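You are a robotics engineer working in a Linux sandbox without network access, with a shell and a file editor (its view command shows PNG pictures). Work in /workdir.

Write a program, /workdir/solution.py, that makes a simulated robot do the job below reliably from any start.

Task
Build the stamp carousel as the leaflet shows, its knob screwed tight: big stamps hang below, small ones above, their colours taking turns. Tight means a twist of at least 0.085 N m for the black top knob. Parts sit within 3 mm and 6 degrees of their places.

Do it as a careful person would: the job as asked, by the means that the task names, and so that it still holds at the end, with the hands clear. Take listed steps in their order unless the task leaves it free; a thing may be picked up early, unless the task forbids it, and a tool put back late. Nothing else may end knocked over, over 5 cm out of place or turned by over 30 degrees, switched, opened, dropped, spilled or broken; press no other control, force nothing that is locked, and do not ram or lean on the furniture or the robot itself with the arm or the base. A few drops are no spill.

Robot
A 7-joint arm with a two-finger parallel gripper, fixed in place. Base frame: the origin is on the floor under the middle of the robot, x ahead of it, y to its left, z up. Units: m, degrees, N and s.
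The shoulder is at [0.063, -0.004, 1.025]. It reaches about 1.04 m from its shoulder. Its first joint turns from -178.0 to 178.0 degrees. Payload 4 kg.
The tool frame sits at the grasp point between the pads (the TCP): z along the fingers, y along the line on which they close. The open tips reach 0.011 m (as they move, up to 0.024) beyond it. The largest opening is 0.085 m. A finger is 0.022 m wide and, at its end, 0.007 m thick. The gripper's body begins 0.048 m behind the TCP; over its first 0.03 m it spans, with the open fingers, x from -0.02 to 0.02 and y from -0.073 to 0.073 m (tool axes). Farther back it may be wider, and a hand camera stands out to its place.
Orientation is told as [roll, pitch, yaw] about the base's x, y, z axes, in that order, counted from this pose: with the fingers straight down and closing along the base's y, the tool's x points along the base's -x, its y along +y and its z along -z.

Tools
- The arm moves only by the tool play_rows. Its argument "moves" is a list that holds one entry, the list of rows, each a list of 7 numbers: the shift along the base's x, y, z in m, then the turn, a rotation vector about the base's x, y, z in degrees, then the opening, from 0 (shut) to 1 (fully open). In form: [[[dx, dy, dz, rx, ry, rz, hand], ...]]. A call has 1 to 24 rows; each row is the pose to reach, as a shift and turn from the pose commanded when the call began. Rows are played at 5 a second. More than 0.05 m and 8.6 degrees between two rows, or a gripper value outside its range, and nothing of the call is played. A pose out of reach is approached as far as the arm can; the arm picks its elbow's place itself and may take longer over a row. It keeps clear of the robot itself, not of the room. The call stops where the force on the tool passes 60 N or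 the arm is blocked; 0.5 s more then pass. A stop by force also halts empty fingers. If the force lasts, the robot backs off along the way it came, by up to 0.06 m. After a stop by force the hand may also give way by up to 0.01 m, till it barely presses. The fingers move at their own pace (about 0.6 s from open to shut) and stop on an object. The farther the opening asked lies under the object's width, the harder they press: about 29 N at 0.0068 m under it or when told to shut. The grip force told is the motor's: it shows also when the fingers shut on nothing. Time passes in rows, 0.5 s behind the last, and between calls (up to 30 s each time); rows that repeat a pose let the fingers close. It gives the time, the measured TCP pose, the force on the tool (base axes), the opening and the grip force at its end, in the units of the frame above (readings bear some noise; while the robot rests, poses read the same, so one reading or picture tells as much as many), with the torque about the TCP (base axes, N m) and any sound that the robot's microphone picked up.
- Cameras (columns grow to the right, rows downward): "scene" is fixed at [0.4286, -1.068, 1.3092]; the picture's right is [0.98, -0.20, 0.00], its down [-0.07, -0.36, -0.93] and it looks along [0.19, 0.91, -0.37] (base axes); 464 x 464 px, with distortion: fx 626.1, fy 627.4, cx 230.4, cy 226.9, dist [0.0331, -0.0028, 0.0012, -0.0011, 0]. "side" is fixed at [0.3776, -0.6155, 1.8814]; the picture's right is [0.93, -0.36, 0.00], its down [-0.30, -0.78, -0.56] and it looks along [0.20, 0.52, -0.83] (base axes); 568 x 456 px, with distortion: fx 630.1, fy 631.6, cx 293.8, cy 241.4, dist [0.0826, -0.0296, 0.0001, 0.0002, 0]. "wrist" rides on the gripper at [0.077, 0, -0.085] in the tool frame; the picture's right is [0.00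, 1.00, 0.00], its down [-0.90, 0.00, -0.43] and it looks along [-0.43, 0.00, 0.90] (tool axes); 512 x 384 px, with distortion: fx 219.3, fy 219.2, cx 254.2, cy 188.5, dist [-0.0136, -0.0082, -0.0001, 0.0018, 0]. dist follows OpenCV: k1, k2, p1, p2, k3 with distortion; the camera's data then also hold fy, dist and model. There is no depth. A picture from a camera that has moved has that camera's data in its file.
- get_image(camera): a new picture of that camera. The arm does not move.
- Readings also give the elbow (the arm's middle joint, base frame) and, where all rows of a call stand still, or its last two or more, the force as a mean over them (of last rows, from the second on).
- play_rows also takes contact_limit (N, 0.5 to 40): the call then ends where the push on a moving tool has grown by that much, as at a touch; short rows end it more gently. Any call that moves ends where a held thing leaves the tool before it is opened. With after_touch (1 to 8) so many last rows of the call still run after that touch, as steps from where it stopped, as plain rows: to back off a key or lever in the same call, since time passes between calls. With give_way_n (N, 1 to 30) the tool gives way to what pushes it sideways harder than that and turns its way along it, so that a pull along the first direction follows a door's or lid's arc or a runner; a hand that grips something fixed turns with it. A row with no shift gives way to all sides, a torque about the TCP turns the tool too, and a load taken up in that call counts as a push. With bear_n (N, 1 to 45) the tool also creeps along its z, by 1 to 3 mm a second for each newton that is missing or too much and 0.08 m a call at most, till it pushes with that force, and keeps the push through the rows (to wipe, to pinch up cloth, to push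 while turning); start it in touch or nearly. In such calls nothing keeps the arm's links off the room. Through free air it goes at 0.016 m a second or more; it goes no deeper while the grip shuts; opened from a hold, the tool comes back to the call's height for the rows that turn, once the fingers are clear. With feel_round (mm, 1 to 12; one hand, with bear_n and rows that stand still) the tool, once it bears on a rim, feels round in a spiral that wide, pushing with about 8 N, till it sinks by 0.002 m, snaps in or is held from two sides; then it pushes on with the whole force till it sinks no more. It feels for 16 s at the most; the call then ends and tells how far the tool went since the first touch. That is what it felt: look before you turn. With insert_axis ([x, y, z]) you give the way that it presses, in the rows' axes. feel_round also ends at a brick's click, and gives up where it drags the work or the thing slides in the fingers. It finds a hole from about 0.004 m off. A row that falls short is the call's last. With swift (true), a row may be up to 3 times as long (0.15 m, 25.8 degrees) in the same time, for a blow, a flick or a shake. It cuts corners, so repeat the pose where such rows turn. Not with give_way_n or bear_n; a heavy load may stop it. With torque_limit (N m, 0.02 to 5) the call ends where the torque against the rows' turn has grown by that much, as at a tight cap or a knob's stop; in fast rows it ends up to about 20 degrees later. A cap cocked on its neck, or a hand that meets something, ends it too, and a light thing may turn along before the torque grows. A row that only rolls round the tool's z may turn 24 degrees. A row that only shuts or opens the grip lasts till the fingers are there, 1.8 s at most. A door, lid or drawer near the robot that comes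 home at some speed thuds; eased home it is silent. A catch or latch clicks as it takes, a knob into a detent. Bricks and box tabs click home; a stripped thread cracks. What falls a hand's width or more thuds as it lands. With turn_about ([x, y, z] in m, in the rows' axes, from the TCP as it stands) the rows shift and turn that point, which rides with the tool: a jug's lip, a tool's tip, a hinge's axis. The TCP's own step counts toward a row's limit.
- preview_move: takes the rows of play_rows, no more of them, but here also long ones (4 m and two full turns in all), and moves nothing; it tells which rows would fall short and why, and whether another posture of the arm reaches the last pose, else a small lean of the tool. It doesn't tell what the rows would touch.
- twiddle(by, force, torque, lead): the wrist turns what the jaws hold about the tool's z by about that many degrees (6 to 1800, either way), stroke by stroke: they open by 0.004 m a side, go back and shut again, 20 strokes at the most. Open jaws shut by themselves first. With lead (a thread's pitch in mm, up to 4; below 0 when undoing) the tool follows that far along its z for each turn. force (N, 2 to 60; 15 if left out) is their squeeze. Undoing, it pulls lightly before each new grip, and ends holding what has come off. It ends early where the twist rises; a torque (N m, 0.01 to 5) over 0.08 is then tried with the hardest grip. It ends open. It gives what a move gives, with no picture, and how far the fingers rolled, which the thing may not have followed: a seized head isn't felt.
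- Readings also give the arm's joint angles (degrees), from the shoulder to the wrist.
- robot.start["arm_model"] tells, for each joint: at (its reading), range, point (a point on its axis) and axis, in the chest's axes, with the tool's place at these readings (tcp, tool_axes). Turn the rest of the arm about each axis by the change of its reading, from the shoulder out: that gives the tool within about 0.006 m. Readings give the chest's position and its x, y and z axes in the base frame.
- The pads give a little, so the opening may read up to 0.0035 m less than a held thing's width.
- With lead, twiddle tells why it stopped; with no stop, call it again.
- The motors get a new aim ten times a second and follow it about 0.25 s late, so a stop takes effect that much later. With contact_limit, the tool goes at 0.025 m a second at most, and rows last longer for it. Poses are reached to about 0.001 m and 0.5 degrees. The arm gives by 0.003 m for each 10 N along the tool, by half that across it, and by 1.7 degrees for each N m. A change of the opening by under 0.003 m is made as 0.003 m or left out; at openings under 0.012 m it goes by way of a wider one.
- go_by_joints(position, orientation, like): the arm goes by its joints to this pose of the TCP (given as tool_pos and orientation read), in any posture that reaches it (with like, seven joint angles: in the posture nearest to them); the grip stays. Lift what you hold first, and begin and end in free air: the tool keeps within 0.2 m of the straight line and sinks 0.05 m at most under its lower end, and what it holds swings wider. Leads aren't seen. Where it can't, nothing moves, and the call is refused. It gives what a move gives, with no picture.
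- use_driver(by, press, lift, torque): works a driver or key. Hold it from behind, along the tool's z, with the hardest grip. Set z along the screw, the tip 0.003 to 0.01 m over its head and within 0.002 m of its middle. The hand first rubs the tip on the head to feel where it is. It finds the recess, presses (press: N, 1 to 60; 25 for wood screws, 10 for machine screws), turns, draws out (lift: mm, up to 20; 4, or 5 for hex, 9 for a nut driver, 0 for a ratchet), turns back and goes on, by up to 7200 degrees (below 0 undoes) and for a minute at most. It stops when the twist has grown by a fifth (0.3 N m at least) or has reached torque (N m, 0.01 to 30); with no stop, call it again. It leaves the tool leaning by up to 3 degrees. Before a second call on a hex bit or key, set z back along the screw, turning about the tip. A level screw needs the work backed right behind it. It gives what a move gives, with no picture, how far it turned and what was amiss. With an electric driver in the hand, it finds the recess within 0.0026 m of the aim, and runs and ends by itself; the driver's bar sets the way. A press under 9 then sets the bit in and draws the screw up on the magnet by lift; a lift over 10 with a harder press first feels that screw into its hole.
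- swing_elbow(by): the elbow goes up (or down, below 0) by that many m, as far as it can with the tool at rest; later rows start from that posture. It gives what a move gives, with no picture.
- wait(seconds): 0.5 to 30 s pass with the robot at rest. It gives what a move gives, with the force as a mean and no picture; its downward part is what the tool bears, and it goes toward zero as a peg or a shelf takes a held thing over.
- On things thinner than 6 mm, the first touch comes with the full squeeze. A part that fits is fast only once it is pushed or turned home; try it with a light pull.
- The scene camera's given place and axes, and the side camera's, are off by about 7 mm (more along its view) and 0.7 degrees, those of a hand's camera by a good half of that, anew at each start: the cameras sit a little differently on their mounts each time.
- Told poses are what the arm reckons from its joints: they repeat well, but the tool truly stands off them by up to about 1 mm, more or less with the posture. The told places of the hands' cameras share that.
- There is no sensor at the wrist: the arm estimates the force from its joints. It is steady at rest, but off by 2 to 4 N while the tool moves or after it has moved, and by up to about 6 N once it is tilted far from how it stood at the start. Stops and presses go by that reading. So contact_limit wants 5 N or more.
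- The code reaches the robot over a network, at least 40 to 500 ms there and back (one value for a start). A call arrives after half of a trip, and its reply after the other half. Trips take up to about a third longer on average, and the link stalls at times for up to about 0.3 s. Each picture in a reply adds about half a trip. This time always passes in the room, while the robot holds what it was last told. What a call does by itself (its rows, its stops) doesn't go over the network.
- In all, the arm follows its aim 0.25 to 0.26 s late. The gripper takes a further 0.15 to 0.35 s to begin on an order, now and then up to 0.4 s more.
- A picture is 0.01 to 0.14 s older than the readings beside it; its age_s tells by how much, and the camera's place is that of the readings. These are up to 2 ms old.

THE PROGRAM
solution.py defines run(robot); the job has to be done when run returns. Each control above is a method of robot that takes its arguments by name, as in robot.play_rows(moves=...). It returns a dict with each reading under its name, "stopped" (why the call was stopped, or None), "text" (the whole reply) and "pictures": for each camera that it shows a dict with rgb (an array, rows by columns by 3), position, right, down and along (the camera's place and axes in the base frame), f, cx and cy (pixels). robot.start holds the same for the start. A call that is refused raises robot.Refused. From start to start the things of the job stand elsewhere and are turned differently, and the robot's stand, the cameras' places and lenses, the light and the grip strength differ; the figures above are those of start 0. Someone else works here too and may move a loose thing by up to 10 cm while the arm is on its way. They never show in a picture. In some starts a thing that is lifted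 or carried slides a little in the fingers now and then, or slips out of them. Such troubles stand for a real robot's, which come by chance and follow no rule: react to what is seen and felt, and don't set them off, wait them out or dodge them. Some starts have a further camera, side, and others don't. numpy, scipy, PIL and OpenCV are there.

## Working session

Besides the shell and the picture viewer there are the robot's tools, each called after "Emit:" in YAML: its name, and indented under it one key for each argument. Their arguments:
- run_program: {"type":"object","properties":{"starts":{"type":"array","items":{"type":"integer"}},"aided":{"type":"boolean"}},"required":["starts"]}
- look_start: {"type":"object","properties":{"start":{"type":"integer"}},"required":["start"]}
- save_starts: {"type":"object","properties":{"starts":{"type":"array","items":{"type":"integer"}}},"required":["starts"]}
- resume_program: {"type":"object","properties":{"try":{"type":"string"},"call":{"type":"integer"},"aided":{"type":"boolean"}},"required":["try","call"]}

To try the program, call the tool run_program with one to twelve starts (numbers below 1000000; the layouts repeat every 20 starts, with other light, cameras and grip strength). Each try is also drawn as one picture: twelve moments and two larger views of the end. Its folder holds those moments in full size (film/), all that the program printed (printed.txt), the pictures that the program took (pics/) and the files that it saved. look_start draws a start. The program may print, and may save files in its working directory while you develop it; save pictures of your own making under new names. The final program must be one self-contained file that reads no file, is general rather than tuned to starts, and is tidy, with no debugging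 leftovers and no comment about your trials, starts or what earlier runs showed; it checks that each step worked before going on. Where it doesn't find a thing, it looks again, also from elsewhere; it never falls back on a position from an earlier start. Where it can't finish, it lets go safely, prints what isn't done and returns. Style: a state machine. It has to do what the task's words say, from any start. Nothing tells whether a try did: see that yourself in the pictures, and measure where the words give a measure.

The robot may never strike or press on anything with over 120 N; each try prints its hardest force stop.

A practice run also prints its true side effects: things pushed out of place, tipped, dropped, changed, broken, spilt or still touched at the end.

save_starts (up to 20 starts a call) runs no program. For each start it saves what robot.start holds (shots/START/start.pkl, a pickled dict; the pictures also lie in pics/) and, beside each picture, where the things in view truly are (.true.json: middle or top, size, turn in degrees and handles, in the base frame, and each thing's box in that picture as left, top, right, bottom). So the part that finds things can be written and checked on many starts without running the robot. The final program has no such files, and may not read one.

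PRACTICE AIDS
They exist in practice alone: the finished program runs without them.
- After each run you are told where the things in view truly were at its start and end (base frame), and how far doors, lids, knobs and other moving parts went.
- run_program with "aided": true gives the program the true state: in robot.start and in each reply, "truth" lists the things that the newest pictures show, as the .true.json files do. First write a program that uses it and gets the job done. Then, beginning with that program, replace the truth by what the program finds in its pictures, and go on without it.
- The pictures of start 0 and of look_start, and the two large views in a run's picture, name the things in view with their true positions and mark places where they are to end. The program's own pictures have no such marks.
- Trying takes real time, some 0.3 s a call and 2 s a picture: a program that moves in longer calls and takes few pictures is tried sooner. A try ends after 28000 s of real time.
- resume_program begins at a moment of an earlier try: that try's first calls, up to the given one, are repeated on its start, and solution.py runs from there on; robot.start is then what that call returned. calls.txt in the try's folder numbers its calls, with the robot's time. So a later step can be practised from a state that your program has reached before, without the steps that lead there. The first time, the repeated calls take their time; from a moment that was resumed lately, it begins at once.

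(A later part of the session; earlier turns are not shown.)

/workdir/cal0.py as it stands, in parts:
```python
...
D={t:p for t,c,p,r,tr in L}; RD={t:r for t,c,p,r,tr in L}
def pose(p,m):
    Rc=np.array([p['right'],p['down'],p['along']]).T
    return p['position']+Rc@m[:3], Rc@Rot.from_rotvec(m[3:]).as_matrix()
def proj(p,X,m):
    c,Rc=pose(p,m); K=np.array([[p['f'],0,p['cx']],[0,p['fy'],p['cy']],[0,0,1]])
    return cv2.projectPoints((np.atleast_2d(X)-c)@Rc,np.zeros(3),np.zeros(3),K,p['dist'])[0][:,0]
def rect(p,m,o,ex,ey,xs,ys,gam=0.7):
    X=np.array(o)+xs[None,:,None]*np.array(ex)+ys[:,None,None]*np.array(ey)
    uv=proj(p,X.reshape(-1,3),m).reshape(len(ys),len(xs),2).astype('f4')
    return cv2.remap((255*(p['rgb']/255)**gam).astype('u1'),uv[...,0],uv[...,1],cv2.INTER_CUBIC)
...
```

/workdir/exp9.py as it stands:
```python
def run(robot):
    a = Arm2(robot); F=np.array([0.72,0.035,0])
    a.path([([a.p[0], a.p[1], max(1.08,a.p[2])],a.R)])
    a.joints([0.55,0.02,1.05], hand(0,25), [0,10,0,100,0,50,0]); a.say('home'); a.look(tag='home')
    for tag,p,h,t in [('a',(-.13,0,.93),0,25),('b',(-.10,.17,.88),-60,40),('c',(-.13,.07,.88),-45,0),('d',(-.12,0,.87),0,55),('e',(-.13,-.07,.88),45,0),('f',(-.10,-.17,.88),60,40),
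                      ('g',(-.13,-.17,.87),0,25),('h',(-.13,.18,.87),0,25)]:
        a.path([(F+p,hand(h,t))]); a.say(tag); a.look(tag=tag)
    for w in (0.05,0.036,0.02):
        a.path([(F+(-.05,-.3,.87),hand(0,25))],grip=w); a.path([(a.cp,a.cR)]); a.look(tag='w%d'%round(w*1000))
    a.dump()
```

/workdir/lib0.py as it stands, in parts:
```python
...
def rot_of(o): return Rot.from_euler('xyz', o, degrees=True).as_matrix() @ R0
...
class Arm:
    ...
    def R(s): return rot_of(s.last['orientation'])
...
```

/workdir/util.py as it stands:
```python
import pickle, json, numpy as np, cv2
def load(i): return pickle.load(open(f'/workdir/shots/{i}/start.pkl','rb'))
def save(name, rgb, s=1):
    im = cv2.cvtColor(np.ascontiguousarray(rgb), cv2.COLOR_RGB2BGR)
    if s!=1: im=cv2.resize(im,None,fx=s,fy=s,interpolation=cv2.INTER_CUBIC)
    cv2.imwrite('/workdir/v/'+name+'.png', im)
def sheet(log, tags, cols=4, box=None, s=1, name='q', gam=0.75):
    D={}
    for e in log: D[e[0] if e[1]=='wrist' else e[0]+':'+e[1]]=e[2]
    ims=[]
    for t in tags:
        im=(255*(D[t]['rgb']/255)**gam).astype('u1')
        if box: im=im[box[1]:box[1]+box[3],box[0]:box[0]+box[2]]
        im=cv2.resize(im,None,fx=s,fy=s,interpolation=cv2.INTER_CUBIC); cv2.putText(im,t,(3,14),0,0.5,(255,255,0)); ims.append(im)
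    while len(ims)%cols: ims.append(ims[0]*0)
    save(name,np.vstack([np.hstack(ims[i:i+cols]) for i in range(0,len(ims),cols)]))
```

Emit:
run_program:
  starts: [0,2,6,7,10,11,12,14]
  aided: true

```text
start 0: the program ran to its end; ended at 41 s after 28 calls; force stops 0; side effects: none; picture: runs/011_start0/film.png
truly, at the start (base frame, m): carousel foot middle [0.722, 0.023, 0.841], turned -89.0 degrees; steel sleeve middle [0.57, 0.081, 0.772], turned -89.0 degrees; white washer middle [0.623, 0.082, 0.754], turned -89.0 degrees; big stamp wheel middle [0.734, 0.198, 0.756], turned -89.0 degrees; big red stamp middle [0.622, 0.148, 0.773], turned -89.0 degrees; big blue stamp middle [0.564, 0.147, 0.773], turned -89.0 degrees; big red stamp middle [0.62, 0.21, 0.773], turned -89.0 degrees; big blue stamp middle [0.562, 0.209, 0.773], turned -89.0 degrees; big red stamp middle [0.56, 0.271, 0.773], turned -89.0 degrees; big blue stamp middle [0.618, 0.272, 0.773], turned -89.0 degrees; steel sleeve middle [0.573, -0.043, 0.772], turned -89.0 degrees; white washer middle [0.626, -0.041, 0.754], turned -89.0 degrees; small stamp wheel middle [0.751, -0.141, 0.756], turned -89.0 degrees; small green stamp middle [0.628, -0.107, 0.768], turned -89.0 degrees; small yellow stamp middle [0.57, -0.109, 0.768], turned -89.0 degrees; small green stamp middle [0.63, -0.169, 0.768], turned -89.0 degrees
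truly, at the end (base frame, m): carousel foot middle [0.722, 0.023, 0.841], turned -89.0 degrees; steel sleeve middle [0.57, 0.081, 0.772], turned -89.0 degrees; white washer middle [0.623, 0.082, 0.754], turned -89.0 degrees; big stamp wheel middle [0.734, 0.198, 0.756], turned -89.0 degrees; big red stamp middle [0.622, 0.148, 0.773], turned -89.0 degrees; big blue stamp middle [0.564, 0.147, 0.773], turned -89.0 degrees; big red stamp middle [0.62, 0.21, 0.773], turned -89.0 degrees; big blue stamp middle [0.562, 0.209, 0.773], turned -89.0 degrees; big red stamp middle [0.56, 0.271, 0.773], turned -89.0 degrees; big blue stamp middle [0.618, 0.272, 0.773], turned -89.0 degrees; steel sleeve middle [0.573, -0.043, 0.772], turned -89.0 degrees; white washer middle [0.626, -0.041, 0.754], turned -89.0 degrees; small stamp wheel middle [0.751, -0.141, 0.756], turned -89.0 degrees; small green stamp middle [0.628, -0.107, 0.768], turned -89.0 degrees; small yellow stamp middle [0.57, -0.109, 0.768], turned -89.0 degrees; small green stamp middle [0.63, -0.169, 0.768], turned -89.0 degrees
home t 8.9 G [0.5497 0.02   1.0503] err [-0.3  0.   0.3] F [-0.2, 0.7, -2.2] w 0.0853 0.1 [0.7, 9.0, -2.4, 101.4, 2.1, 44.7, -4.1] []
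a t 10.7 G [0.5905 0.035  0.9297] err [ 0.5  0.  -0.3] F [-1.9, 0.1, -1.7] w 0.0853 0.1 [2.5, 22.7, -3.0, 107.5, 7.1, 25.2, -10.5] []
b t 13.4 G [0.62   0.2044 0.88  ] err [ 0.  -0.6  0. ] F [0.5, 3.1, 1.1] w 0.0853 0.0 [62.1, 59.0, 49.5, 72.0, -0.5, 61.5, -90.5] []
c t 15.8 G [0.59   0.1049 0.88  ] err [ 0.  -0.1  0. ] F [-0.3, -0.1, 0.2] w 0.0853 0.0 [24.6, 40.7, 23.6, 81.6, -17.4, 61.1, -42.5] []
d t 18.8 G [0.6001 0.0352 0.8701] err [0.1 0.2 0.1] F [-1.1, 1.0, 0.8] w 0.0853 0.0 [24.1, 38.7, 23.6, 137.2, 5.4, -48.5, -18.4] []
e t 22.2 G [ 0.5905 -0.0351  0.8803] err [ 0.5 -0.1  0.3] F [-3.4, 0.4, -1.2] w 0.0853 0.0 [-29.3, 48.2, -48.3, 81.4, 37.2, 67.1, 20.8] []
f t 24.4 G [ 0.6201 -0.1349  0.8797] err [ 0.1  0.1 -0.3] F [-4.0, -1.3, -1.7] w 0.0853 0.0 [-64.9, 68.9, -71.8, 80.1, 28.3, 55.5, 67.0] []
g t 27.0 G [ 0.5899 -0.1347  0.8708] err [-0.1  0.3  0.8] F [-1.0, -0.4, -0.9] w 0.0853 0.1 [-38.1, 33.9, -27.8, 107.6, 24.1, 18.6, -3.5] []
h t 29.9 G [0.5893 0.2155 0.8695] err [-0.7  0.5 -0.5] F [-0.3, -0.6, -1.1] w 0.0853 0.1 [29.6, 33.7, 1.8, 102.0, 26.9, 24.4, -51.0] []

start 2: the program ran to its end; ended at 46 s after 28 calls; force stops 0; side effects: none; picture: runs/011_start2/film.png
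truly, at the start (base frame, m): carousel foot middle [0.714, 0.036, 0.841], turned -89.0 degrees; steel sleeve middle [0.564, 0.096, 0.772], turned -89.0 degrees; white washer middle [0.617, 0.097, 0.754], turned -89.0 degrees; big stamp wheel middle [0.729, 0.211, 0.756], turned -89.0 degrees; big red stamp middle [0.616, 0.163, 0.773], turned -89.0 degrees; big blue stamp middle [0.558, 0.162, 0.773], turned -89.0 degrees; big red stamp middle [0.615, 0.225, 0.773], turned -89.0 degrees; big blue stamp middle [0.557, 0.224, 0.773], turned -89.0 degrees; big red stamp middle [0.556, 0.286, 0.773], turned -89.0 degrees; big blue stamp middle [0.614, 0.287, 0.773], turned -89.0 degrees; steel sleeve middle [0.565, -0.028, 0.772], turned -89.0 degrees; white washer middle [0.618, -0.027, 0.754], turned -89.0 degrees; small stamp wheel middle [0.741, -0.128, 0.756], turned -89.0 degrees; small green stamp middle [0.619, -0.093, 0.768], turned -89.0 degrees; small yellow stamp middle [0.561, -0.094, 0.768], turned -89.0 degrees; small green stamp middle [0.62, -0.155, 0.768], turned -89.0 degrees
truly, at the end (base frame, m): carousel foot middle [0.714, 0.036, 0.841], turned -89.0 degrees; steel sleeve middle [0.564, 0.096, 0.772], turned -89.0 degrees; white washer middle [0.617, 0.097, 0.754], turned -89.0 degrees; big stamp wheel middle [0.729, 0.211, 0.756], turned -89.0 degrees; big red stamp middle [0.616, 0.163, 0.773], turned -89.0 degrees; big blue stamp middle [0.558, 0.162, 0.773], turned -89.0 degrees; big red stamp middle [0.615, 0.225, 0.773], turned -89.0 degrees; big blue stamp middle [0.557, 0.224, 0.773], turned -89.0 degrees; big red stamp middle [0.556, 0.286, 0.773], turned -89.0 degrees; big blue stamp middle [0.614, 0.287, 0.773], turned -89.0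 degrees; steel sleeve middle [0.565, -0.028, 0.772], turned -89.0 degrees; white washer middle [0.618, -0.027, 0.754], turned -89.0 degrees; small stamp wheel middle [0.741, -0.128, 0.756], turned -89.0 degrees; small green stamp middle [0.619, -0.093, 0.768], turned -89.0 degrees; small yellow stamp middle [0.561, -0.094, 0.768], turned -89.0 degrees; small green stamp middle [0.62, -0.155, 0.768], turned -89.0 degrees
home t 9.9 G [0.55   0.0204 1.0502] err [0.  0.4 0.2] F [-1.2, 1.3, 0.4] w 0.0851 0.0 [-3.0, 9.2, -7.1, 101.3, 4.0, 44.7, -5.7] []
a t 12.1 G [0.5906 0.0354 0.9299] err [ 0.6  0.4 -0.1] F [-0.9, -0.4, 0.0] w 0.0851 0.0 [1.8, 22.7, -4.2, 107.5, 9.3, 25.2, -12.5] []
b t 15.2 G [0.6203 0.2048 0.8801] err [ 0.3 -0.2  0.1] F [-0.5, -0.2, 1.1] w 0.0851 0.2 [62.2, 59.2, 49.7, 71.9, -0.6, 61.6, -90.6] []
c t 18.0 G [0.5901 0.105  0.8805] err [0.1 0.  0.5] F [0.5, -0.1, -0.3] w 0.0851 0.0 [24.5, 40.8, 23.8, 81.2, -17.5, 61.6, -42.7] []
d t 21.4 G [0.6001 0.0354 0.8702] err [0.1 0.4 0.2] F [-1.0, -0.1, 0.8] w 0.0851 0.1 [24.2, 38.7, 23.6, 137.2, 5.4, -48.4, -18.6] []
e t 25.3 G [ 0.5901 -0.0352  0.8801] err [ 0.1 -0.2  0.1] F [-0.6, -0.3, -0.3] w 0.0851 0.1 [-29.3, 48.2, -48.2, 81.2, 36.9, 67.2, 21.4] []
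f t 27.9 G [ 0.6203 -0.1353  0.8803] err [ 0.3 -0.3  0.3] F [-0.7, 1.6, -0.1] w 0.0851 0.0 [-65.2, 69.5, -72.8, 80.1, 29.2, 55.7, 66.1] []
g t 31.0 G [ 0.5903 -0.1351  0.8698] err [ 0.3 -0.1 -0.2] F [-0.1, -0.1, 0.3] w 0.0851 0.1 [-37.9, 34.0, -27.5, 107.5, 24.2, 18.7, -3.5] []
h t 34.2 G [0.5905 0.2154 0.8694] err [ 0.5  0.4 -0.6] F [-1.2, 0.3, 1.1] w 0.0851 0.0 [29.1, 33.8, 1.3, 101.7, 27.1, 24.6, -51.0] []

start 6: the program ran to its end; ended at 37 s after 28 calls; force stops 0; side effects: none; picture: runs/011_start6/film.png
truly, at the start (base frame, m): carousel foot middle [0.717, 0.032, 0.841], turned -88.0 degrees; steel sleeve middle [0.565, 0.09, 0.772], turned -88.0 degrees; white washer middle [0.618, 0.091, 0.754], turned -88.0 degrees; big stamp wheel middle [0.729, 0.208, 0.756], turned -88.0 degrees; big red stamp middle [0.616, 0.157, 0.773], turned -88.0 degrees; big blue stamp middle [0.558, 0.155, 0.773], turned -88.0 degrees; big red stamp middle [0.614, 0.219, 0.773], turned -88.0 degrees; big blue stamp middle [0.556, 0.217, 0.773], turned -88.0 degrees; big red stamp middle [0.554, 0.279, 0.773], turned -88.0 degrees; big blue stamp middle [0.612, 0.281, 0.773], turned -88.0 degrees; steel sleeve middle [0.569, -0.034, 0.772], turned -88.0 degrees; white washer middle [0.622, -0.033, 0.754], turned -88.0 degrees; small stamp wheel middle [0.747, -0.132, 0.756], turned -88.0 degrees; small green stamp middle [0.624, -0.099, 0.768], turned -88.0 degrees; small yellow stamp middle [0.566, -0.101, 0.768], turned -88.0 degrees; small green stamp middle [0.626, -0.161, 0.768], turned -88.0 degrees
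truly, at the end (base frame, m): carousel foot middle [0.717, 0.032, 0.841], turned -88.0 degrees; steel sleeve middle [0.565, 0.09, 0.772], turned -88.0 degrees; white washer middle [0.618, 0.091, 0.754], turned -88.0 degrees; big stamp wheel middle [0.729, 0.208, 0.756], turned -88.0 degrees; big red stamp middle [0.616, 0.157, 0.773], turned -88.0 degrees; big blue stamp middle [0.558, 0.155, 0.773], turned -88.0 degrees; big red stamp middle [0.614, 0.219, 0.773], turned -88.0 degrees; big blue stamp middle [0.556, 0.217, 0.773], turned -88.0 degrees; big red stamp middle [0.554, 0.279, 0.773], turned -88.0 degrees; big blue stamp middle [0.612, 0.281, 0.773], turned -88.0 degrees; steel sleeve middle [0.569, -0.034, 0.772], turned -88.0 degrees; white washer middle [0.622, -0.033, 0.754], turned -88.0 degrees; small stamp wheel middle [0.747, -0.132, 0.756], turned -88.0 degrees; small green stamp middle [0.624, -0.099, 0.768], turned -88.0 degrees; small yellow stamp middle [0.566, -0.101, 0.768], turned -88.0 degrees; small green stamp middle [0.626, -0.161, 0.768], turned -88.0 degrees
home t 8.4 G [0.5502 0.0201 1.0498] err [ 0.2  0.1 -0.2] F [0.3, -0.4, 1.9] w 0.0852 0.1 [-1.0, 9.1, -4.5, 101.4, 2.9, 44.5, -4.8] []
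a t 9.9 G [0.5904 0.0349 0.9296] err [ 0.4 -0.1 -0.4] F [1.1, -1.2, 2.2] w 0.0852 0.0 [2.9, 22.6, -2.4, 107.7, 6.8, 25.0, -10.3] []
b t 12.3 G [0.6199 0.2044 0.8806] err [-0.1 -0.6  0.6] F [1.5, -2.2, 1.0] w 0.0852 0.1 [62.0, 58.8, 49.3, 72.0, -0.5, 61.6, -90.7] []
c t 14.2 G [0.5896 0.1063 0.8798] err [-0.4  1.3 -0.2] F [0.0, 0.5, 2.5] w 0.0852 0.0 [24.6, 40.9, 23.4, 81.2, -17.2, 61.5, -42.7] []
d t 17.0 G [0.6    0.0349 0.8701] err [ 0.  -0.1  0.1] F [1.3, -0.5, 1.7] w 0.0852 0.2 [24.9, 38.8, 24.2, 137.2, 5.2, -48.3, -18.9] []
e t 20.1 G [ 0.5894 -0.0349  0.8803] err [-0.6  0.1  0.3] F [1.7, -1.4, 2.8] w 0.0852 0.0 [-29.5, 48.2, -48.5, 81.5, 37.2, 67.1, 21.1] []
f t 22.0 G [ 0.6202 -0.1347  0.8808] err [0.2 0.3 0.8] F [-0.3, -0.8, 0.6] w 0.0852 0.0 [-65.0, 69.5, -73.0, 79.9, 29.5, 56.1, 65.9] []
g t 24.3 G [ 0.5903 -0.1355  0.8698] err [ 0.3 -0.5 -0.2] F [2.2, -0.6, 2.1] w 0.0852 0.0 [-38.3, 34.2, -28.1, 107.2, 24.4, 19.2, -4.0] []
h t 26.8 G [0.5902 0.2148 0.8697] err [ 0.2 -0.2 -0.3] F [0.7, -0.8, 0.6] w 0.0852 0.1 [28.9, 33.8, 1.0, 101.8, 27.3, 24.7, -51.2] []

start 7: the program ran to its end; ended at 42 s after 28 calls; force stops 0; side effects: none; picture: runs/011_start7/film.png
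truly, at the start (base frame, m): carousel foot middle [0.727, 0.021, 0.841], turned -89.0 degrees; steel sleeve middle [0.575, 0.079, 0.772], turned -89.0 degrees; white washer middle [0.628, 0.08, 0.754], turned -89.0 degrees; big stamp wheel middle [0.74, 0.196, 0.756], turned -89.0 degrees; big red stamp middle [0.627, 0.146, 0.773], turned -89.0 degrees; big blue stamp middle [0.569, 0.145, 0.773], turned -89.0 degrees; big red stamp middle [0.625, 0.208, 0.773], turned -89.0 degrees; big blue stamp middle [0.567, 0.207, 0.773], turned -89.0 degrees; big red stamp middle [0.566, 0.269, 0.773], turned -89.0 degrees; big blue stamp middle [0.624, 0.27, 0.773], turned -89.0 degrees; steel sleeve middle [0.579, -0.045, 0.772], turned -89.0 degrees; white washer middle [0.632, -0.043, 0.754], turned -89.0 degrees; small stamp wheel middle [0.756, -0.143, 0.756], turned -89.0 degrees; small green stamp middle [0.633, -0.109, 0.768], turned -89.0 degrees; small yellow stamp middle [0.575, -0.111, 0.768], turned -89.0 degrees; small green stamp middle [0.635, -0.171, 0.768], turned -89.0 degrees
truly, at the end (base frame, m): carousel foot middle [0.727, 0.021, 0.841], turned -89.0 degrees; steel sleeve middle [0.575, 0.079, 0.772], turned -89.0 degrees; white washer middle [0.628, 0.08, 0.754], turned -89.0 degrees; big stamp wheel middle [0.74, 0.196, 0.756], turned -89.0 degrees; big red stamp middle [0.627, 0.146, 0.773], turned -89.0 degrees; big blue stamp middle [0.569, 0.145, 0.773], turned -89.0 degrees; big red stamp middle [0.625, 0.208, 0.773], turned -89.0 degrees; big blue stamp middle [0.567, 0.207, 0.773], turned -89.0 degrees; big red stamp middle [0.566, 0.269, 0.773], turned -89.0 degrees; big blue stamp middle [0.624, 0.27, 0.773], turned -89.0 degrees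; steel sleeve middle [0.579, -0.045, 0.772], turned -89.0 degrees; white washer middle [0.632, -0.043, 0.754], turned -89.0 degrees; small stamp wheel middle [0.756, -0.143, 0.756], turned -89.0 degrees; small green stamp middle [0.633, -0.109, 0.768], turned -89.0 degrees; small yellow stamp middle [0.575, -0.111, 0.768], turned -89.0 degrees; small green stamp middle [0.635, -0.171, 0.768], turned -89.0 degrees
home t 8.6 G [0.5503 0.0197 1.0506] err [ 0.3 -0.3  0.6] F [-2.2, -1.4, -0.3] w 0.0852 0.0 [-0.2, 9.1, -3.6, 101.2, 2.7, 44.8, -4.9] []
a t 10.6 G [0.5897 0.0353 0.9292] err [-0.3  0.3 -0.8] F [-1.8, 0.4, 1.1] w 0.0852 0.1 [3.6, 22.6, -1.7, 107.7, 6.4, 25.1, -10.3] []
b t 13.5 G [0.62   0.205  0.8809] err [ 0.  -0.   0.9] F [-3.4, -1.1, 0.2] w 0.0852 0.0 [62.3, 59.1, 49.8, 72.0, -0.8, 61.6, -90.5] []
c t 15.8 G [0.5902 0.1059 0.8807] err [0.2 0.9 0.7] F [-1.0, -0.7, -0.2] w 0.0852 0.0 [24.6, 41.0, 23.8, 81.0, -17.6, 61.9, -42.5] []
d t 19.1 G [0.5997 0.0354 0.87  ] err [-0.3  0.4  0. ] F [-3.1, 0.0, -0.6] w 0.0852 0.1 [24.5, 38.5, 23.9, 137.1, 5.4, -47.9, -18.9] []
e t 22.8 G [ 0.5902 -0.0349  0.8807] err [0.2 0.1 0.7] F [-0.7, -0.4, -0.9] w 0.0852 0.0 [-29.2, 48.0, -48.1, 81.5, 36.9, 66.9, 21.1] []
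f t 25.1 G [ 0.6197 -0.1345  0.8805] err [-0.3  0.5  0.5] F [-1.2, 0.9, -1.4] w 0.0852 0.0 [-65.1, 69.4, -72.8, 80.2, 29.3, 55.7, 66.2] []
g t 28.1 G [ 0.5895 -0.1342  0.8703] err [-0.5  0.8  0.3] F [-0.9, 0.5, 0.2] w 0.0852 0.1 [-37.9, 33.9, -27.7, 107.5, 24.2, 19.0, -3.7] []
h t 31.0 G [0.5906 0.2147 0.8702] err [ 0.6 -0.3  0.2] F [-1.9, -0.9, -0.4] w 0.0852 0.0 [29.1, 33.7, 1.4, 101.6, 26.8, 24.9, -50.7] []

start 10: the program ran to its end; ended at 49 s after 28 calls; force stops 0; side effects: none; picture: runs/011_start10/film.png
truly, at the start (base frame, m): carousel foot middle [0.72, 0.021, 0.841], turned -91.0 degrees; steel sleeve middle [0.571, 0.085, 0.772], turned -91.0 degrees; white washer middle [0.624, 0.084, 0.754], turned -91.0 degrees; big stamp wheel middle [0.739, 0.195, 0.756], turned -91.0 degrees; big red stamp middle [0.625, 0.15, 0.773], turned -91.0 degrees; big blue stamp middle [0.567, 0.151, 0.773], turned -91.0 degrees; big red stamp middle [0.626, 0.212, 0.773], turned -91.0 degrees; big blue stamp middle [0.568, 0.213, 0.773], turned -91.0 degrees; big red stamp middle [0.568, 0.275, 0.773], turned -91.0 degrees; big blue stamp middle [0.626, 0.274, 0.773], turned -91.0 degrees; steel sleeve middle [0.569, -0.039, 0.772], turned -91.0 degrees; white washer middle [0.622, -0.04, 0.754], turned -91.0 degrees; small stamp wheel middle [0.743, -0.145, 0.756], turned -91.0 degrees; small green stamp middle [0.621, -0.106, 0.768], turned -91.0 degrees; small yellow stamp middle [0.563, -0.105, 0.768], turned -91.0 degrees; small green stamp middle [0.62, -0.168, 0.768], turned -91.0 degrees
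truly, at the end (base frame, m): carousel foot middle [0.72, 0.021, 0.841], turned -91.0 degrees; steel sleeve middle [0.571, 0.085, 0.772], turned -91.0 degrees; white washer middle [0.624, 0.084, 0.754], turned -91.0 degrees; big stamp wheel middle [0.739, 0.195, 0.756], turned -91.0 degrees; big red stamp middle [0.625, 0.15, 0.773], turned -91.0 degrees; big blue stamp middle [0.567, 0.151, 0.773], turned -91.0 degrees; big red stamp middle [0.626, 0.212, 0.773], turned -91.0 degrees; big blue stamp middle [0.568, 0.213, 0.773], turned -91.0 degrees; big red stamp middle [0.568, 0.275, 0.773], turned -91.0 degrees; big blue stamp middle [0.626, 0.274, 0.773], turned -91.0 degrees; steel sleeve middle [0.569, -0.039, 0.772], turned -91.0 degrees; white washer middle [0.622, -0.04, 0.754], turned -91.0 degrees; small stamp wheel middle [0.743, -0.145, 0.756], turned -91.0 degrees; small green stamp middle [0.621, -0.106, 0.768], turned -91.0 degrees; small yellow stamp middle [0.563, -0.105, 0.768], turned -91.0 degrees; small green stamp middle [0.62, -0.168, 0.768], turned -91.0 degrees
home t 9.4 G [0.5495 0.0205 1.0499] err [-0.5  0.5 -0.1] F [-0.8, 1.7, -0.5] w 0.0852 0.1 [0.5, 8.9, -2.9, 101.7, 2.6, 44.3, -4.7] []
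a t 11.8 G [0.5905 0.0354 0.9303] err [0.5 0.4 0.3] F [-1.0, -0.2, 0.7] w 0.0852 0.0 [4.0, 22.5, -1.2, 107.8, 6.1, 24.7, -9.8] []
b t 15.2 G [0.6202 0.2052 0.8807] err [0.2 0.2 0.7] F [-0.2, -0.4, 0.7] w 0.0852 0.0 [62.4, 59.0, 49.8, 72.1, -0.8, 61.3, -90.6] []
c t 18.0 G [0.5899 0.1068 0.8811] err [-0.1  1.8  1.1] F [-1.3, 1.0, -0.1] w 0.0852 0.2 [24.7, 40.8, 23.8, 81.2, -17.6, 61.6, -42.5] []
d t 21.7 G [0.5995 0.0353 0.8701] err [-0.5  0.3  0.1] F [-0.6, 1.1, 0.1] w 0.0852 0.1 [24.2, 38.7, 23.7, 137.3, 5.5, -48.6, -18.7] []
e t 25.8 G [ 0.5906 -0.0354  0.8799] err [ 0.6 -0.4 -0.1] F [-0.6, 1.0, 0.1] w 0.0852 0.1 [-28.1, 47.4, -45.8, 81.1, 35.1, 66.5, 22.5] []
f t 28.7 G [ 0.6199 -0.1347  0.8805] err [-0.1  0.3  0.5] F [0.4, 0.5, -1.2] w 0.0852 0.0 [-64.5, 67.8, -69.9, 80.0, 25.6, 54.9, 68.6] []
g t 32.0 G [ 0.5905 -0.1345  0.8699] err [ 0.5  0.5 -0.1] F [-0.3, -1.0, 0.1] w 0.0852 0.1 [-37.0, 33.8, -26.3, 107.3, 21.7, 18.8, -1.5] []
h t 35.5 G [0.5902 0.2144 0.8699] err [ 0.2 -0.6 -0.1] F [0.5, -0.6, -0.3] w 0.0852 0.0 [31.6, 33.7, 5.0, 101.7, 22.0, 24.2, -46.5] []

start 11: the program ran to its end; ended at 38 s after 28 calls; force stops 0; side effects: none; picture: runs/011_start11/film.png
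truly, at the start (base frame, m): carousel foot middle [0.715, 0.05, 0.841], turned -90.0 degrees; steel sleeve middle [0.565, 0.112, 0.772], turned -90.0 degrees; white washer middle [0.618, 0.112, 0.754], turned -90.0 degrees; big stamp wheel middle [0.732, 0.225, 0.756], turned -90.0 degrees; big red stamp middle [0.618, 0.178, 0.773], turned -90.0 degrees; big blue stamp middle [0.56, 0.178, 0.773], turned -90.0 degrees; big red stamp middle [0.618, 0.24, 0.773], turned -90.0 degrees; big blue stamp middle [0.56, 0.24, 0.773], turned -90.0 degrees; big red stamp middle [0.56, 0.302, 0.773], turned -90.0 degrees; big blue stamp middle [0.618, 0.302, 0.773], turned -90.0 degrees; steel sleeve middle [0.565, -0.012, 0.772], turned -90.0 degrees; white washer middle [0.618, -0.012, 0.754], turned -90.0 degrees; small stamp wheel middle [0.74, -0.115, 0.756], turned -90.0 degrees; small green stamp middle [0.618, -0.078, 0.768], turned -90.0 degrees; small yellow stamp middle [0.56, -0.078, 0.768], turned -90.0 degrees; small green stamp middle [0.618, -0.14, 0.768], turned -90.0 degrees
truly, at the end (base frame, m): carousel foot middle [0.715, 0.05, 0.841], turned -90.0 degrees; steel sleeve middle [0.565, 0.112, 0.772], turned -90.0 degrees; white washer middle [0.618, 0.112, 0.754], turned -90.0 degrees; big stamp wheel middle [0.732, 0.225, 0.756], turned -90.0 degrees; big red stamp middle [0.618, 0.178, 0.773], turned -90.0 degrees; big blue stamp middle [0.56, 0.178, 0.773], turned -90.0 degrees; big red stamp middle [0.618, 0.24, 0.773], turned -90.0 degrees; big blue stamp middle [0.56, 0.24, 0.773], turned -90.0 degrees; big red stamp middle [0.56, 0.302, 0.773], turned -90.0 degrees; big blue stamp middle [0.618, 0.302, 0.773], turned -90.0 degrees; steel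 sleeve middle [0.565, -0.012, 0.772], turned -90.0 degrees; white washer middle [0.618, -0.012, 0.754], turned -90.0 degrees; small stamp wheel middle [0.74, -0.115, 0.756], turned -90.0 degrees; small green stamp middle [0.618, -0.078, 0.768], turned -90.0 degrees; small yellow stamp middle [0.56, -0.078, 0.768], turned -90.0 degrees; small green stamp middle [0.618, -0.14, 0.768], turned -90.0 degrees
home t 8.5 G [0.5504 0.0199 1.05  ] err [ 0.4 -0.1  0. ] F [-0.8, -1.6, -1.1] w 0.085 0.0 [-4.2, 9.3, -8.4, 101.2, 4.3, 44.8, -6.5] []
a t 10.2 G [0.5906 0.0351 0.9296] err [ 0.6  0.1 -0.4] F [-1.0, -2.0, -0.1] w 0.085 0.0 [2.6, 22.7, -3.1, 107.5, 8.1, 25.2, -12.0] []
b t 12.8 G [0.6202 0.205  0.8798] err [ 0.2 -0.  -0.2] F [-1.5, -2.9, -1.6] w 0.085 0.1 [62.4, 59.1, 49.9, 72.2, -0.9, 61.1, -90.4] []
c t 15.2 G [0.5903 0.1052 0.8797] err [ 0.3  0.2 -0.3] F [0.5, -0.8, 0.5] w 0.085 0.0 [24.9, 40.9, 24.1, 81.4, -17.5, 61.3, -42.6] []
d t 18.2 G [0.6001 0.035  0.8702] err [0.1 0.  0.2] F [-0.5, -0.5, 0.3] w 0.085 0.1 [24.1, 38.7, 23.3, 137.2, 4.8, -48.6, -18.1] []
e t 21.5 G [ 0.5902 -0.0352  0.8804] err [ 0.2 -0.2  0.4] F [-0.8, 0.6, 0.0] w 0.085 0.0 [-29.5, 48.2, -48.3, 81.4, 36.9, 66.9, 21.2] []
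f t 23.6 G [ 0.62   -0.1349  0.8808] err [0.  0.1 0.8] F [-0.8, -0.4, -0.1] w 0.085 0.1 [-65.1, 69.4, -72.6, 79.9, 28.9, 55.9, 66.4] []
g t 26.1 G [ 0.5897 -0.1357  0.8702] err [-0.3 -0.7  0.2] F [-0.2, -1.7, 0.0] w 0.085 0.0 [-38.3, 34.0, -27.8, 107.5, 23.7, 18.8, -3.1] []
h t 28.9 G [0.5903 0.2151 0.8696] err [ 0.3  0.1 -0.4] F [-0.6, -1.7, 0.1] w 0.085 0.1 [29.3, 33.7, 1.6, 101.8, 26.7, 24.5, -50.6] []

start 12: the program ran to its end; ended at 41 s after 28 calls; force stops 0; side effects: none; picture: runs/011_start12/film.png
truly, at the start (base frame, m): carousel foot middle [0.723, 0.042, 0.841], turned -89.0 degrees; steel sleeve middle [0.572, 0.102, 0.772], turned -89.0 degrees; white washer middle [0.625, 0.103, 0.754], turned -89.0 degrees; big stamp wheel middle [0.737, 0.218, 0.756], turned -89.0 degrees; big red stamp middle [0.624, 0.169, 0.773], turned -89.0 degrees; big blue stamp middle [0.566, 0.168, 0.773], turned -89.0 degrees; big red stamp middle [0.623, 0.231, 0.773], turned -89.0 degrees; big blue stamp middle [0.565, 0.23, 0.773], turned -89.0 degrees; big red stamp middle [0.564, 0.292, 0.773], turned -89.0 degrees; big blue stamp middle [0.622, 0.293, 0.773], turned -89.0 degrees; steel sleeve middle [0.574, -0.022, 0.772], turned -89.0 degrees; white washer middle [0.627, -0.021, 0.754], turned -89.0 degrees; small stamp wheel middle [0.751, -0.122, 0.756], turned -89.0 degrees; small green stamp middle [0.628, -0.087, 0.768], turned -89.0 degrees; small yellow stamp middle [0.57, -0.088, 0.768], turned -89.0 degrees; small green stamp middle [0.629, -0.149, 0.768], turned -89.0 degrees
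truly, at the end (base frame, m): carousel foot middle [0.723, 0.042, 0.841], turned -89.0 degrees; steel sleeve middle [0.572, 0.102, 0.772], turned -89.0 degrees; white washer middle [0.625, 0.103, 0.754], turned -89.0 degrees; big stamp wheel middle [0.737, 0.218, 0.756], turned -89.0 degrees; big red stamp middle [0.624, 0.169, 0.773], turned -89.0 degrees; big blue stamp middle [0.566, 0.168, 0.773], turned -89.0 degrees; big red stamp middle [0.623, 0.231, 0.773], turned -89.0 degrees; big blue stamp middle [0.565, 0.23, 0.773], turned -89.0 degrees; big red stamp middle [0.564, 0.292, 0.773], turned -89.0 degrees; big blue stamp middle [0.622, 0.293, 0.773], turned -89.0 degrees; steel sleeve middle [0.574, -0.022, 0.772], turned -89.0 degrees; white washer middle [0.627, -0.021, 0.754], turned -89.0 degrees; small stamp wheel middle [0.751, -0.122, 0.756], turned -89.0 degrees; small green stamp middle [0.628, -0.087, 0.768], turned -89.0 degrees; small yellow stamp middle [0.57, -0.088, 0.768], turned -89.0 degrees; small green stamp middle [0.629, -0.149, 0.768], turned -89.0 degrees
home t 9.3 G [0.5498 0.0199 1.05  ] err [-0.2 -0.1  0. ] F [0.4, 1.1, -1.8] w 0.0851 0.1 [0.1, 8.9, -3.1, 101.6, 2.3, 44.4, -4.5] []
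a t 11.1 G [0.5903 0.0354 0.9303] err [0.3 0.4 0.3] F [0.6, 0.7, -1.9] w 0.0851 0.1 [3.7, 22.5, -1.4, 107.8, 5.8, 24.8, -9.7] []
b t 13.7 G [0.6194 0.2052 0.8804] err [-0.6  0.2  0.4] F [0.0, -0.2, -1.5] w 0.0851 0.1 [62.5, 59.2, 50.1, 72.1, -1.1, 61.5, -90.6] []
c t 15.9 G [0.5901 0.1052 0.8797] err [ 0.1  0.2 -0.3] F [1.6, 0.9, -0.4] w 0.0851 0.0 [24.8, 40.8, 24.1, 81.5, -17.9, 61.2, -42.3] []
d t 18.9 G [0.5994 0.0349 0.8697] err [-0.6 -0.1 -0.3] F [1.0, 1.6, -2.7] w 0.0851 0.1 [24.2, 38.6, 23.9, 137.2, 6.1, -48.1, -18.9] []
e t 22.1 G [ 0.5896 -0.0345  0.8803] err [-0.4  0.5  0.3] F [0.6, 1.4, -0.5] w 0.0851 0.1 [-28.4, 47.1, -45.8, 81.7, 34.9, 65.9, 22.5] []
f t 24.2 G [ 0.6208 -0.1344  0.8815] err [0.8 0.6 1.5] F [1.9, 2.8, -0.8] w 0.0851 0.2 [-64.4, 67.8, -69.9, 79.8, 25.3, 55.1, 69.0] []
g t 26.8 G [ 0.5903 -0.1352  0.8704] err [ 0.3 -0.2  0.4] F [0.5, 0.4, -2.6] w 0.0851 0.1 [-36.9, 33.6, -25.9, 107.3, 20.4, 18.8, -0.2] []
h t 29.6 G [0.5897 0.215  0.8696] err [-0.3  0.  -0.4] F [0.5, 1.1, -2.0] w 0.0851 0.1 [31.1, 33.7, 4.3, 101.8, 22.7, 24.1, -47.0] []

start 14: the program ran to its end; ended at 38 s after 28 calls; force stops 0; side effects: none; picture: runs/011_start14/film.png
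truly, at the start (base frame, m): carousel foot middle [0.712, 0.061, 0.841], turned -88.0 degrees; steel sleeve middle [0.56, 0.118, 0.772], turned -88.0 degrees; white washer middle [0.613, 0.12, 0.754], turned -88.0 degrees; big stamp wheel middle [0.724, 0.236, 0.756], turned -88.0 degrees; big red stamp middle [0.611, 0.186, 0.773], turned -88.0 degrees; big blue stamp middle [0.553, 0.184, 0.773], turned -88.0 degrees; big red stamp middle [0.609, 0.248, 0.773], turned -88.0 degrees; big blue stamp middle [0.551, 0.246, 0.773], turned -88.0 degrees; big red stamp middle [0.549, 0.308, 0.773], turned -88.0 degrees; big blue stamp middle [0.607, 0.31, 0.773], turned -88.0 degrees; steel sleeve middle [0.564, -0.006, 0.772], turned -88.0 degrees; white washer middle [0.617, -0.004, 0.754], turned -88.0 degrees; small stamp wheel middle [0.742, -0.103, 0.756], turned -88.0 degrees; small green stamp middle [0.619, -0.07, 0.768], turned -88.0 degrees; small yellow stamp middle [0.561, -0.072, 0.768], turned -88.0 degrees; small green stamp middle [0.621, -0.132, 0.768], turned -88.0 degrees
truly, at the end (base frame, m): carousel foot middle [0.712, 0.061, 0.841], turned -88.0 degrees; steel sleeve middle [0.56, 0.118, 0.772], turned -88.0 degrees; white washer middle [0.613, 0.12, 0.754], turned -88.0 degrees; big stamp wheel middle [0.724, 0.236, 0.756], turned -88.0 degrees; big red stamp middle [0.611, 0.186, 0.773], turned -88.0 degrees; big blue stamp middle [0.553, 0.184, 0.773], turned -88.0 degrees; big red stamp middle [0.609, 0.248, 0.773], turned -88.0 degrees; big blue stamp middle [0.551, 0.246, 0.773], turned -88.0 degrees; big red stamp middle [0.549, 0.308, 0.773], turned -88.0 degrees; big blue stamp middle [0.607, 0.31, 0.773], turned -88.0 degrees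; steel sleeve middle [0.564, -0.006, 0.772], turned -88.0 degrees; white washer middle [0.617, -0.004, 0.754], turned -88.0 degrees; small stamp wheel middle [0.742, -0.103, 0.756], turned -88.0 degrees; small green stamp middle [0.619, -0.07, 0.768], turned -88.0 degrees; small yellow stamp middle [0.561, -0.072, 0.768], turned -88.0 degrees; small green stamp middle [0.621, -0.132, 0.768], turned -88.0 degrees
home t 8.4 G [0.5504 0.0203 1.0496] err [ 0.4  0.3 -0.4] F [-0.5, -3.1, 1.2] w 0.0852 0.1 [-2.0, 9.2, -5.8, 101.3, 3.4, 44.7, -5.2] []
a t 9.9 G [0.5903 0.0354 0.9298] err [ 0.3  0.4 -0.2] F [-0.5, -1.3, 0.7] w 0.0852 0.0 [2.4, 22.7, -3.3, 107.5, 8.0, 25.2, -11.5] []
b t 12.2 G [0.6199 0.2051 0.8806] err [-0.1  0.1  0.6] F [-2.7, -3.5, -0.1] w 0.0852 0.1 [62.1, 59.1, 49.5, 71.7, -0.6, 61.9, -90.8] []
c t 14.9 G [0.59   0.1052 0.8794] err [ 0.   0.2 -0.6] F [-1.6, 0.4, 0.6] w 0.0852 0.1 [24.5, 41.0, 23.6, 81.1, -17.4, 61.6, -42.7] []
d t 17.6 G [0.6003 0.0352 0.8695] err [ 0.3  0.2 -0.5] F [-0.5, -0.7, -1.1] w 0.0852 0.0 [24.4, 38.8, 23.9, 137.1, 5.4, -48.2, -19.0] []
e t 20.5 G [ 0.59   -0.0348  0.8797] err [ 0.   0.2 -0.3] F [-0.5, -0.2, 1.2] w 0.0852 0.0 [-28.3, 47.2, -45.6, 81.5, 34.8, 65.9, 22.5] []
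f t 23.1 G [ 0.6202 -0.1349  0.8801] err [0.2 0.1 0.1] F [-0.3, 0.5, 0.1] w 0.0852 0.0 [-64.7, 68.2, -70.6, 80.1, 26.6, 55.0, 68.0] []
g t 26.1 G [ 0.5902 -0.1349  0.8697] err [ 0.2  0.1 -0.3] F [-0.3, -0.9, 0.8] w 0.0852 0.0 [-36.3, 33.5, -25.3, 107.5, 20.4, 18.5, -0.3] []
h t 28.5 G [0.59   0.2149 0.8697] err [ 0.  -0.1 -0.3] F [-0.1, -1.6, 0.3] w 0.0852 0.0 [31.1, 33.7, 4.0, 101.8, 23.8, 24.3, -48.2] []
```

```bash
cd /workdir
python - <<'EOF'
from util import *
from lib0 import *
L=pickle.load(open('runs/011_start14/log.pkl','rb'))
sheet(L,['home','a','b','c','d','e','f','g','w36'],cols=3,gam=1)
for s in (0,2,6,7,10,11,12,14):
    L=pickle.load(open(f'runs/011_start{s}/log.pkl','rb'))
    A=[];b=[];ang=[]
    for t,c,p,r,tr in L:
        Rc=np.array([p['right'],p['down'],p['along']]).T; R=rot_of(r['orientation'])
        A.append(np.hstack([Rc,np.eye(3)])); b.append(p['position']-np.array(r['tool_pos'])); ang.append(Rot.from_matrix(R.T@Rc).as_euler('zyx',degrees=True))
    A=np.vstack(A);b=np.concatenate(b); x=np.linalg.lstsq(A,b,rcond=None)[0]
    print(s,(x*1000).round(2),'res',(np.abs(A@x-b).max()*1000).round(2),(np.std(A@x-b)*1000).round(2),np.mean(ang,0).round(2),np.std(ang,0).round(3))
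print(p['position'],p['right'])
EOF
```

```text
0 [-1.0000e-02 -3.2620e+01 -1.0938e+02  4.0000e-01 -3.7000e-01  5.4000e-01] res 0.57 0.26 [ 9.010e+01 -2.551e+01  9.000e-02] [0.077 0.088 0.064]
2 [ 9.0000e-02 -3.2780e+01 -1.0982e+02 -3.9000e-01 -7.5000e-01  2.0000e-01] res 0.53 0.21 [ 8.997e+01 -2.554e+01  7.000e-02] [0.078 0.069 0.066]
6 [  -0.13  -32.86 -110.05   -0.63   -0.69   -0.17] res 1.0 0.29 [ 90.05 -25.45  -0.  ] [0.049 0.055 0.046]
7 [-1.3000e-01 -3.2940e+01 -1.0986e+02  7.2000e-01  4.7000e-01 -1.0000e-01] res 1.45 0.41 [ 9.008e+01 -2.545e+01  4.000e-02] [0.105 0.044 0.039]
10 [-0.0000e+00 -3.3430e+01 -1.1051e+02 -7.0000e-02 -8.1000e-01 -8.8000e-01] res 1.31 0.48 [ 8.994e+01 -2.552e+01  5.000e-02] [0.09  0.088 0.103]
11 [  -0.15  -32.71 -109.56    0.78   -0.6     0.24] res 0.71 0.24 [ 89.94 -25.52   0.  ] [0.072 0.052 0.074]
12 [  -0.34  -32.6  -109.3     0.81   -0.65    0.58] res 0.9 0.31 [ 8.997e+01 -2.558e+01  4.000e-02] [0.093 0.075 0.06 ]
14 [-2.0000e-02 -3.2890e+01 -1.0921e+02  1.9000e-01 -8.6000e-01  7.6000e-01] res 0.58 0.2 [ 9.002e+01 -2.546e+01 -5.000e-02] [0.035 0.049 0.039]
[ 0.7037 -0.2656  0.9798] [-1.e-04 -1.e+00  4.e-03]
```

View /workdir/v/q.png

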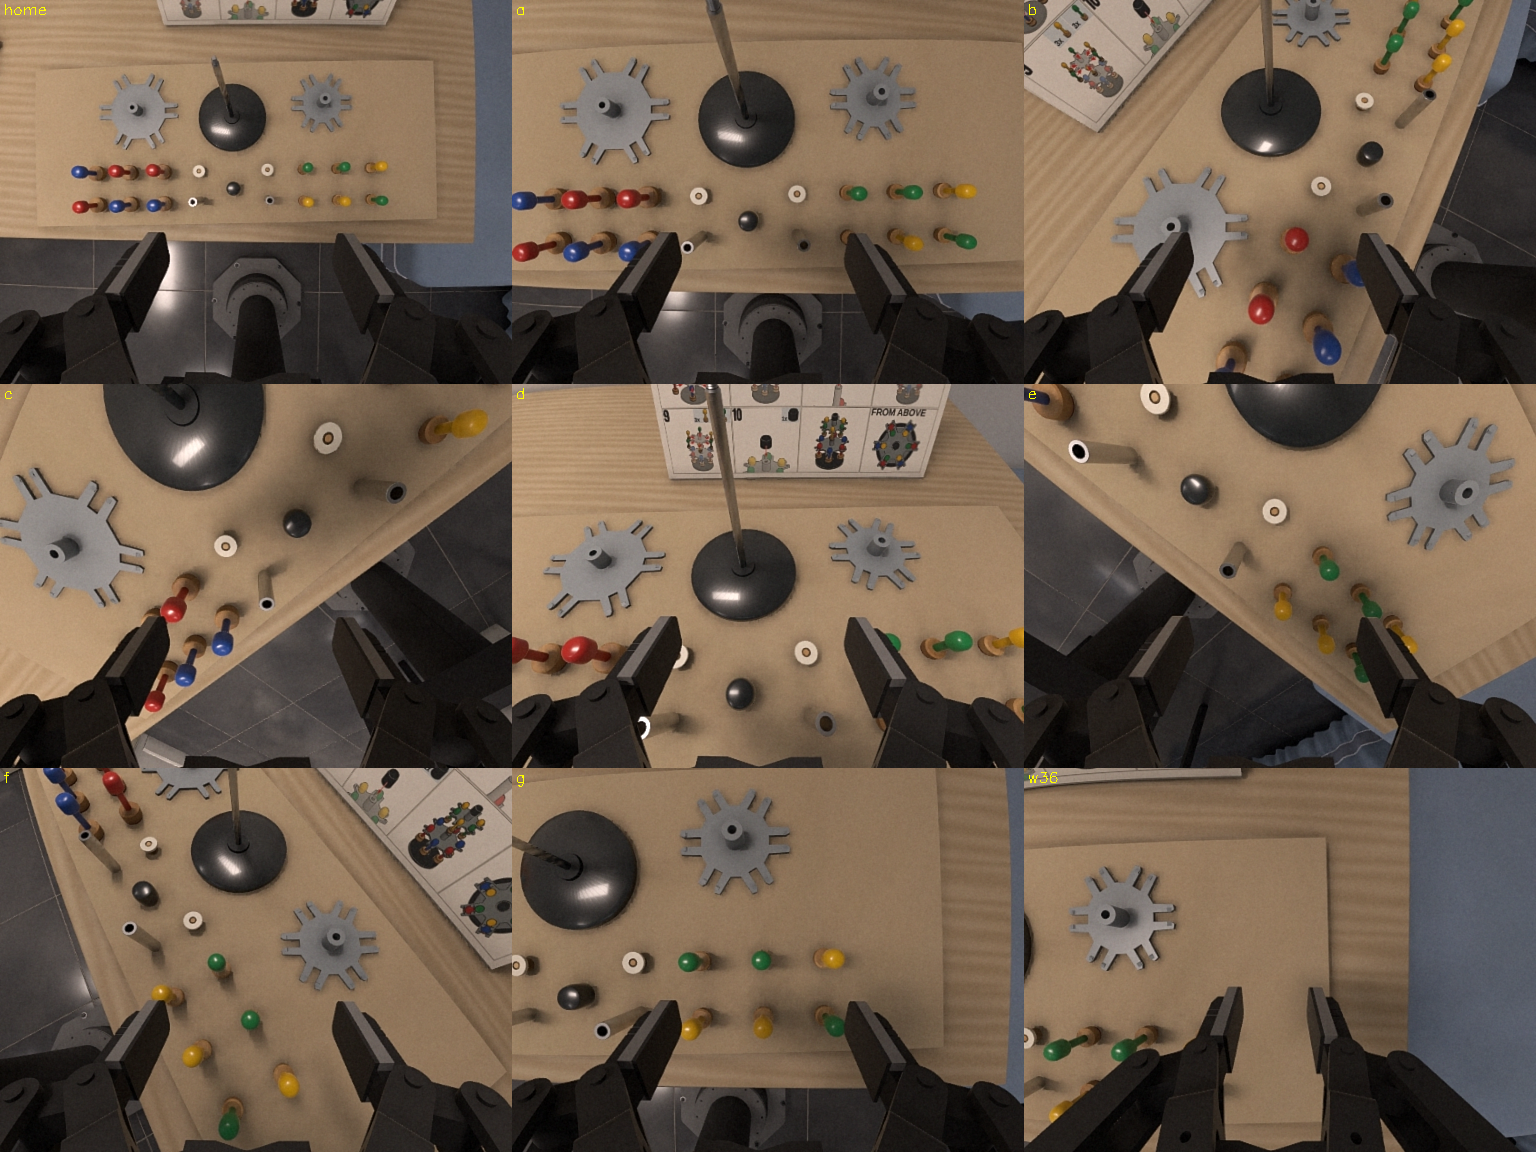

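```bash
cd /workdir; cat > t.py <<'EOF'
from cal0 import *
names={'big red stamp':.048,'big blue stamp':.048,'small green stamp':.04,'small yellow stamp':.04,'white washer':.012,'big stamp wheel':.004,'carousel foot':.008}
for s in (0,2,6,7,10,11,12,14):
    L=pickle.load(open(f'runs/011_start{s}/log.pkl','rb')); out={}
    t,c,p,r,tr=L[0]; im=p['rgb'].astype('f4')
    lum=im.mean(2); ok=lum>0.6*np.percentile(lum,80); w=im[ok]; q=w[:,0]/(w[:,2]+1); board=np.median(w[q>np.median(q)],0)
    n=im/board
    def col(X,rad):
        u=proj(p,X,np.zeros(6))[0]; x,y=int(round(u[0])),int(round(u[1])); return n[y-rad:y+rad+1,x-rad:x+rad+1].reshape(-1,3)
    row=[]
    for nm,z in names.items():
        T=[t for t in tr if t['name']==nm][0]; X=np.array([*T['centre'][:2],.744+z])
        if 'wheel' in nm or 'foot' in nm: X[1]-=0.035
        v=col(X,6); 
        key={'red':v[:,0]-v[:,1],'blue':v[:,2]-v[:,0],'green':v[:,1]-v[:,0],'yellow':v[:,0]+v[:,1]-2*v[:,2],'washer':v[:,2]}
        k=[key[w] for w in nm.split() if w in key]
        if k: v=v[k[0]>np.percentile(k[0],80)]
        row.append(np.median(v,0))
    flat=n[90:100,250:260]; 
    print(s,board,*row,'noise',np.diff(n[75:85,90:110],axis=1).std((0,1)).round(3)/1.41)
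EOF
python t.py; python - <<'EOF'
from cal0 import *
m=np.load('m0.npy'); ims=[]
xs=np.arange(-.02,.02,.000125); zs=np.arange(.066,-.004,-.000125)
for tag,xy in [('bigside',(.56,.271)),('bigside',(.618,.272)),('smallside',(.574,-.233)),('smallside',(.632,-.231)),('knob',(.5918,.0196))]:
    p=D[tag]; c,Rc=pose(p,m); d=np.array([*xy,c[2]])-c; d/=np.linalg.norm(d); ex=np.cross(d,[0,0,1])
    print(tag,np.degrees(np.arctan2(c[2]-.79,np.linalg.norm(c[:2]-xy))).round())
    ims.append(rect(p,m,[*xy,.744],ex,[0,0,1],xs,zs))
im=np.hstack(ims)
for z in range(0,70,10): cv2.line(im,(0,int((66-z)*8)),(im.shape[1],int((66-z)*8)),(255,255,255),1)
save('q',im)
EOF
```

```text
0 [113.  98.  79.] [1.12 0.41 0.47] [0.51 0.76 1.59] [0.32 0.85 0.61] [1.27 1.13 0.35] [1.52 1.7  1.99] [0.95 1.13 1.46] [0.24 0.29 0.37] noise [0.01 0.01 0.01]
2 [129. 116.  90.] [1.06 0.39 0.44] [0.44 0.68 1.5 ] [0.34 0.87 0.64] [1.26 1.13 0.38] [1.6  1.77 2.1 ] [1.02 1.19 1.52] [0.21 0.26 0.32] noise [0.01 0.01 0.01]
6 [152. 127.  97.] [1.11 0.43 0.48] [0.53 0.76 1.56] [0.32 0.86 0.6 ] [1.27 1.12 0.34] [1.55 1.72 2.01] [0.95 1.13 1.45] [0.24 0.28 0.35] noise [0.   0.   0.01]
7 [134. 120.  98.] [1.17 0.43 0.49] [0.45 0.72 1.57] [0.3  0.86 0.62] [1.27 1.13 0.31] [1.65 1.81 2.09] [1.04 1.23 1.55] [0.22 0.27 0.34] noise [0.01 0.01 0.01]
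10 [128. 106.  78.] [1.08 0.43 0.49] [0.65 0.88 1.71] [0.36 0.83 0.62] [1.26 1.13 0.39] [1.48 1.65 1.95] [0.93 1.1  1.41] [0.25 0.29 0.37] noise [0.   0.01 0.01]
11 [101.  89.  67.] [1.17 0.43 0.49] [0.52 0.8  1.73] [0.32 0.87 0.63] [1.29 1.16 0.33] [1.66 1.85 2.22] [1.03 1.21 1.58] [0.24 0.28 0.36] noise [0.01 0.01 0.01]
12 [129. 117. 101.] [1.14 0.48 0.56] [0.64 0.89 1.72] [0.34 0.85 0.62] [1.27 1.13 0.41] [1.56 1.72 1.97] [0.98 1.17 1.5 ] [0.23 0.28 0.36] noise [0.01 0.01 0.01]
14 [151. 123.  95.] [1.09 0.42 0.46] [0.54 0.8  1.64] [0.32 0.87 0.63] [1.26 1.14 0.36] [1.56 1.73 2.02] [0.99 1.15 1.46] [0.23 0.28 0.34] noise [0.01 0.01 0.02]
bigside 51.0
bigside 50.0
smallside 47.0
smallside 45.0
knob 88.0
```

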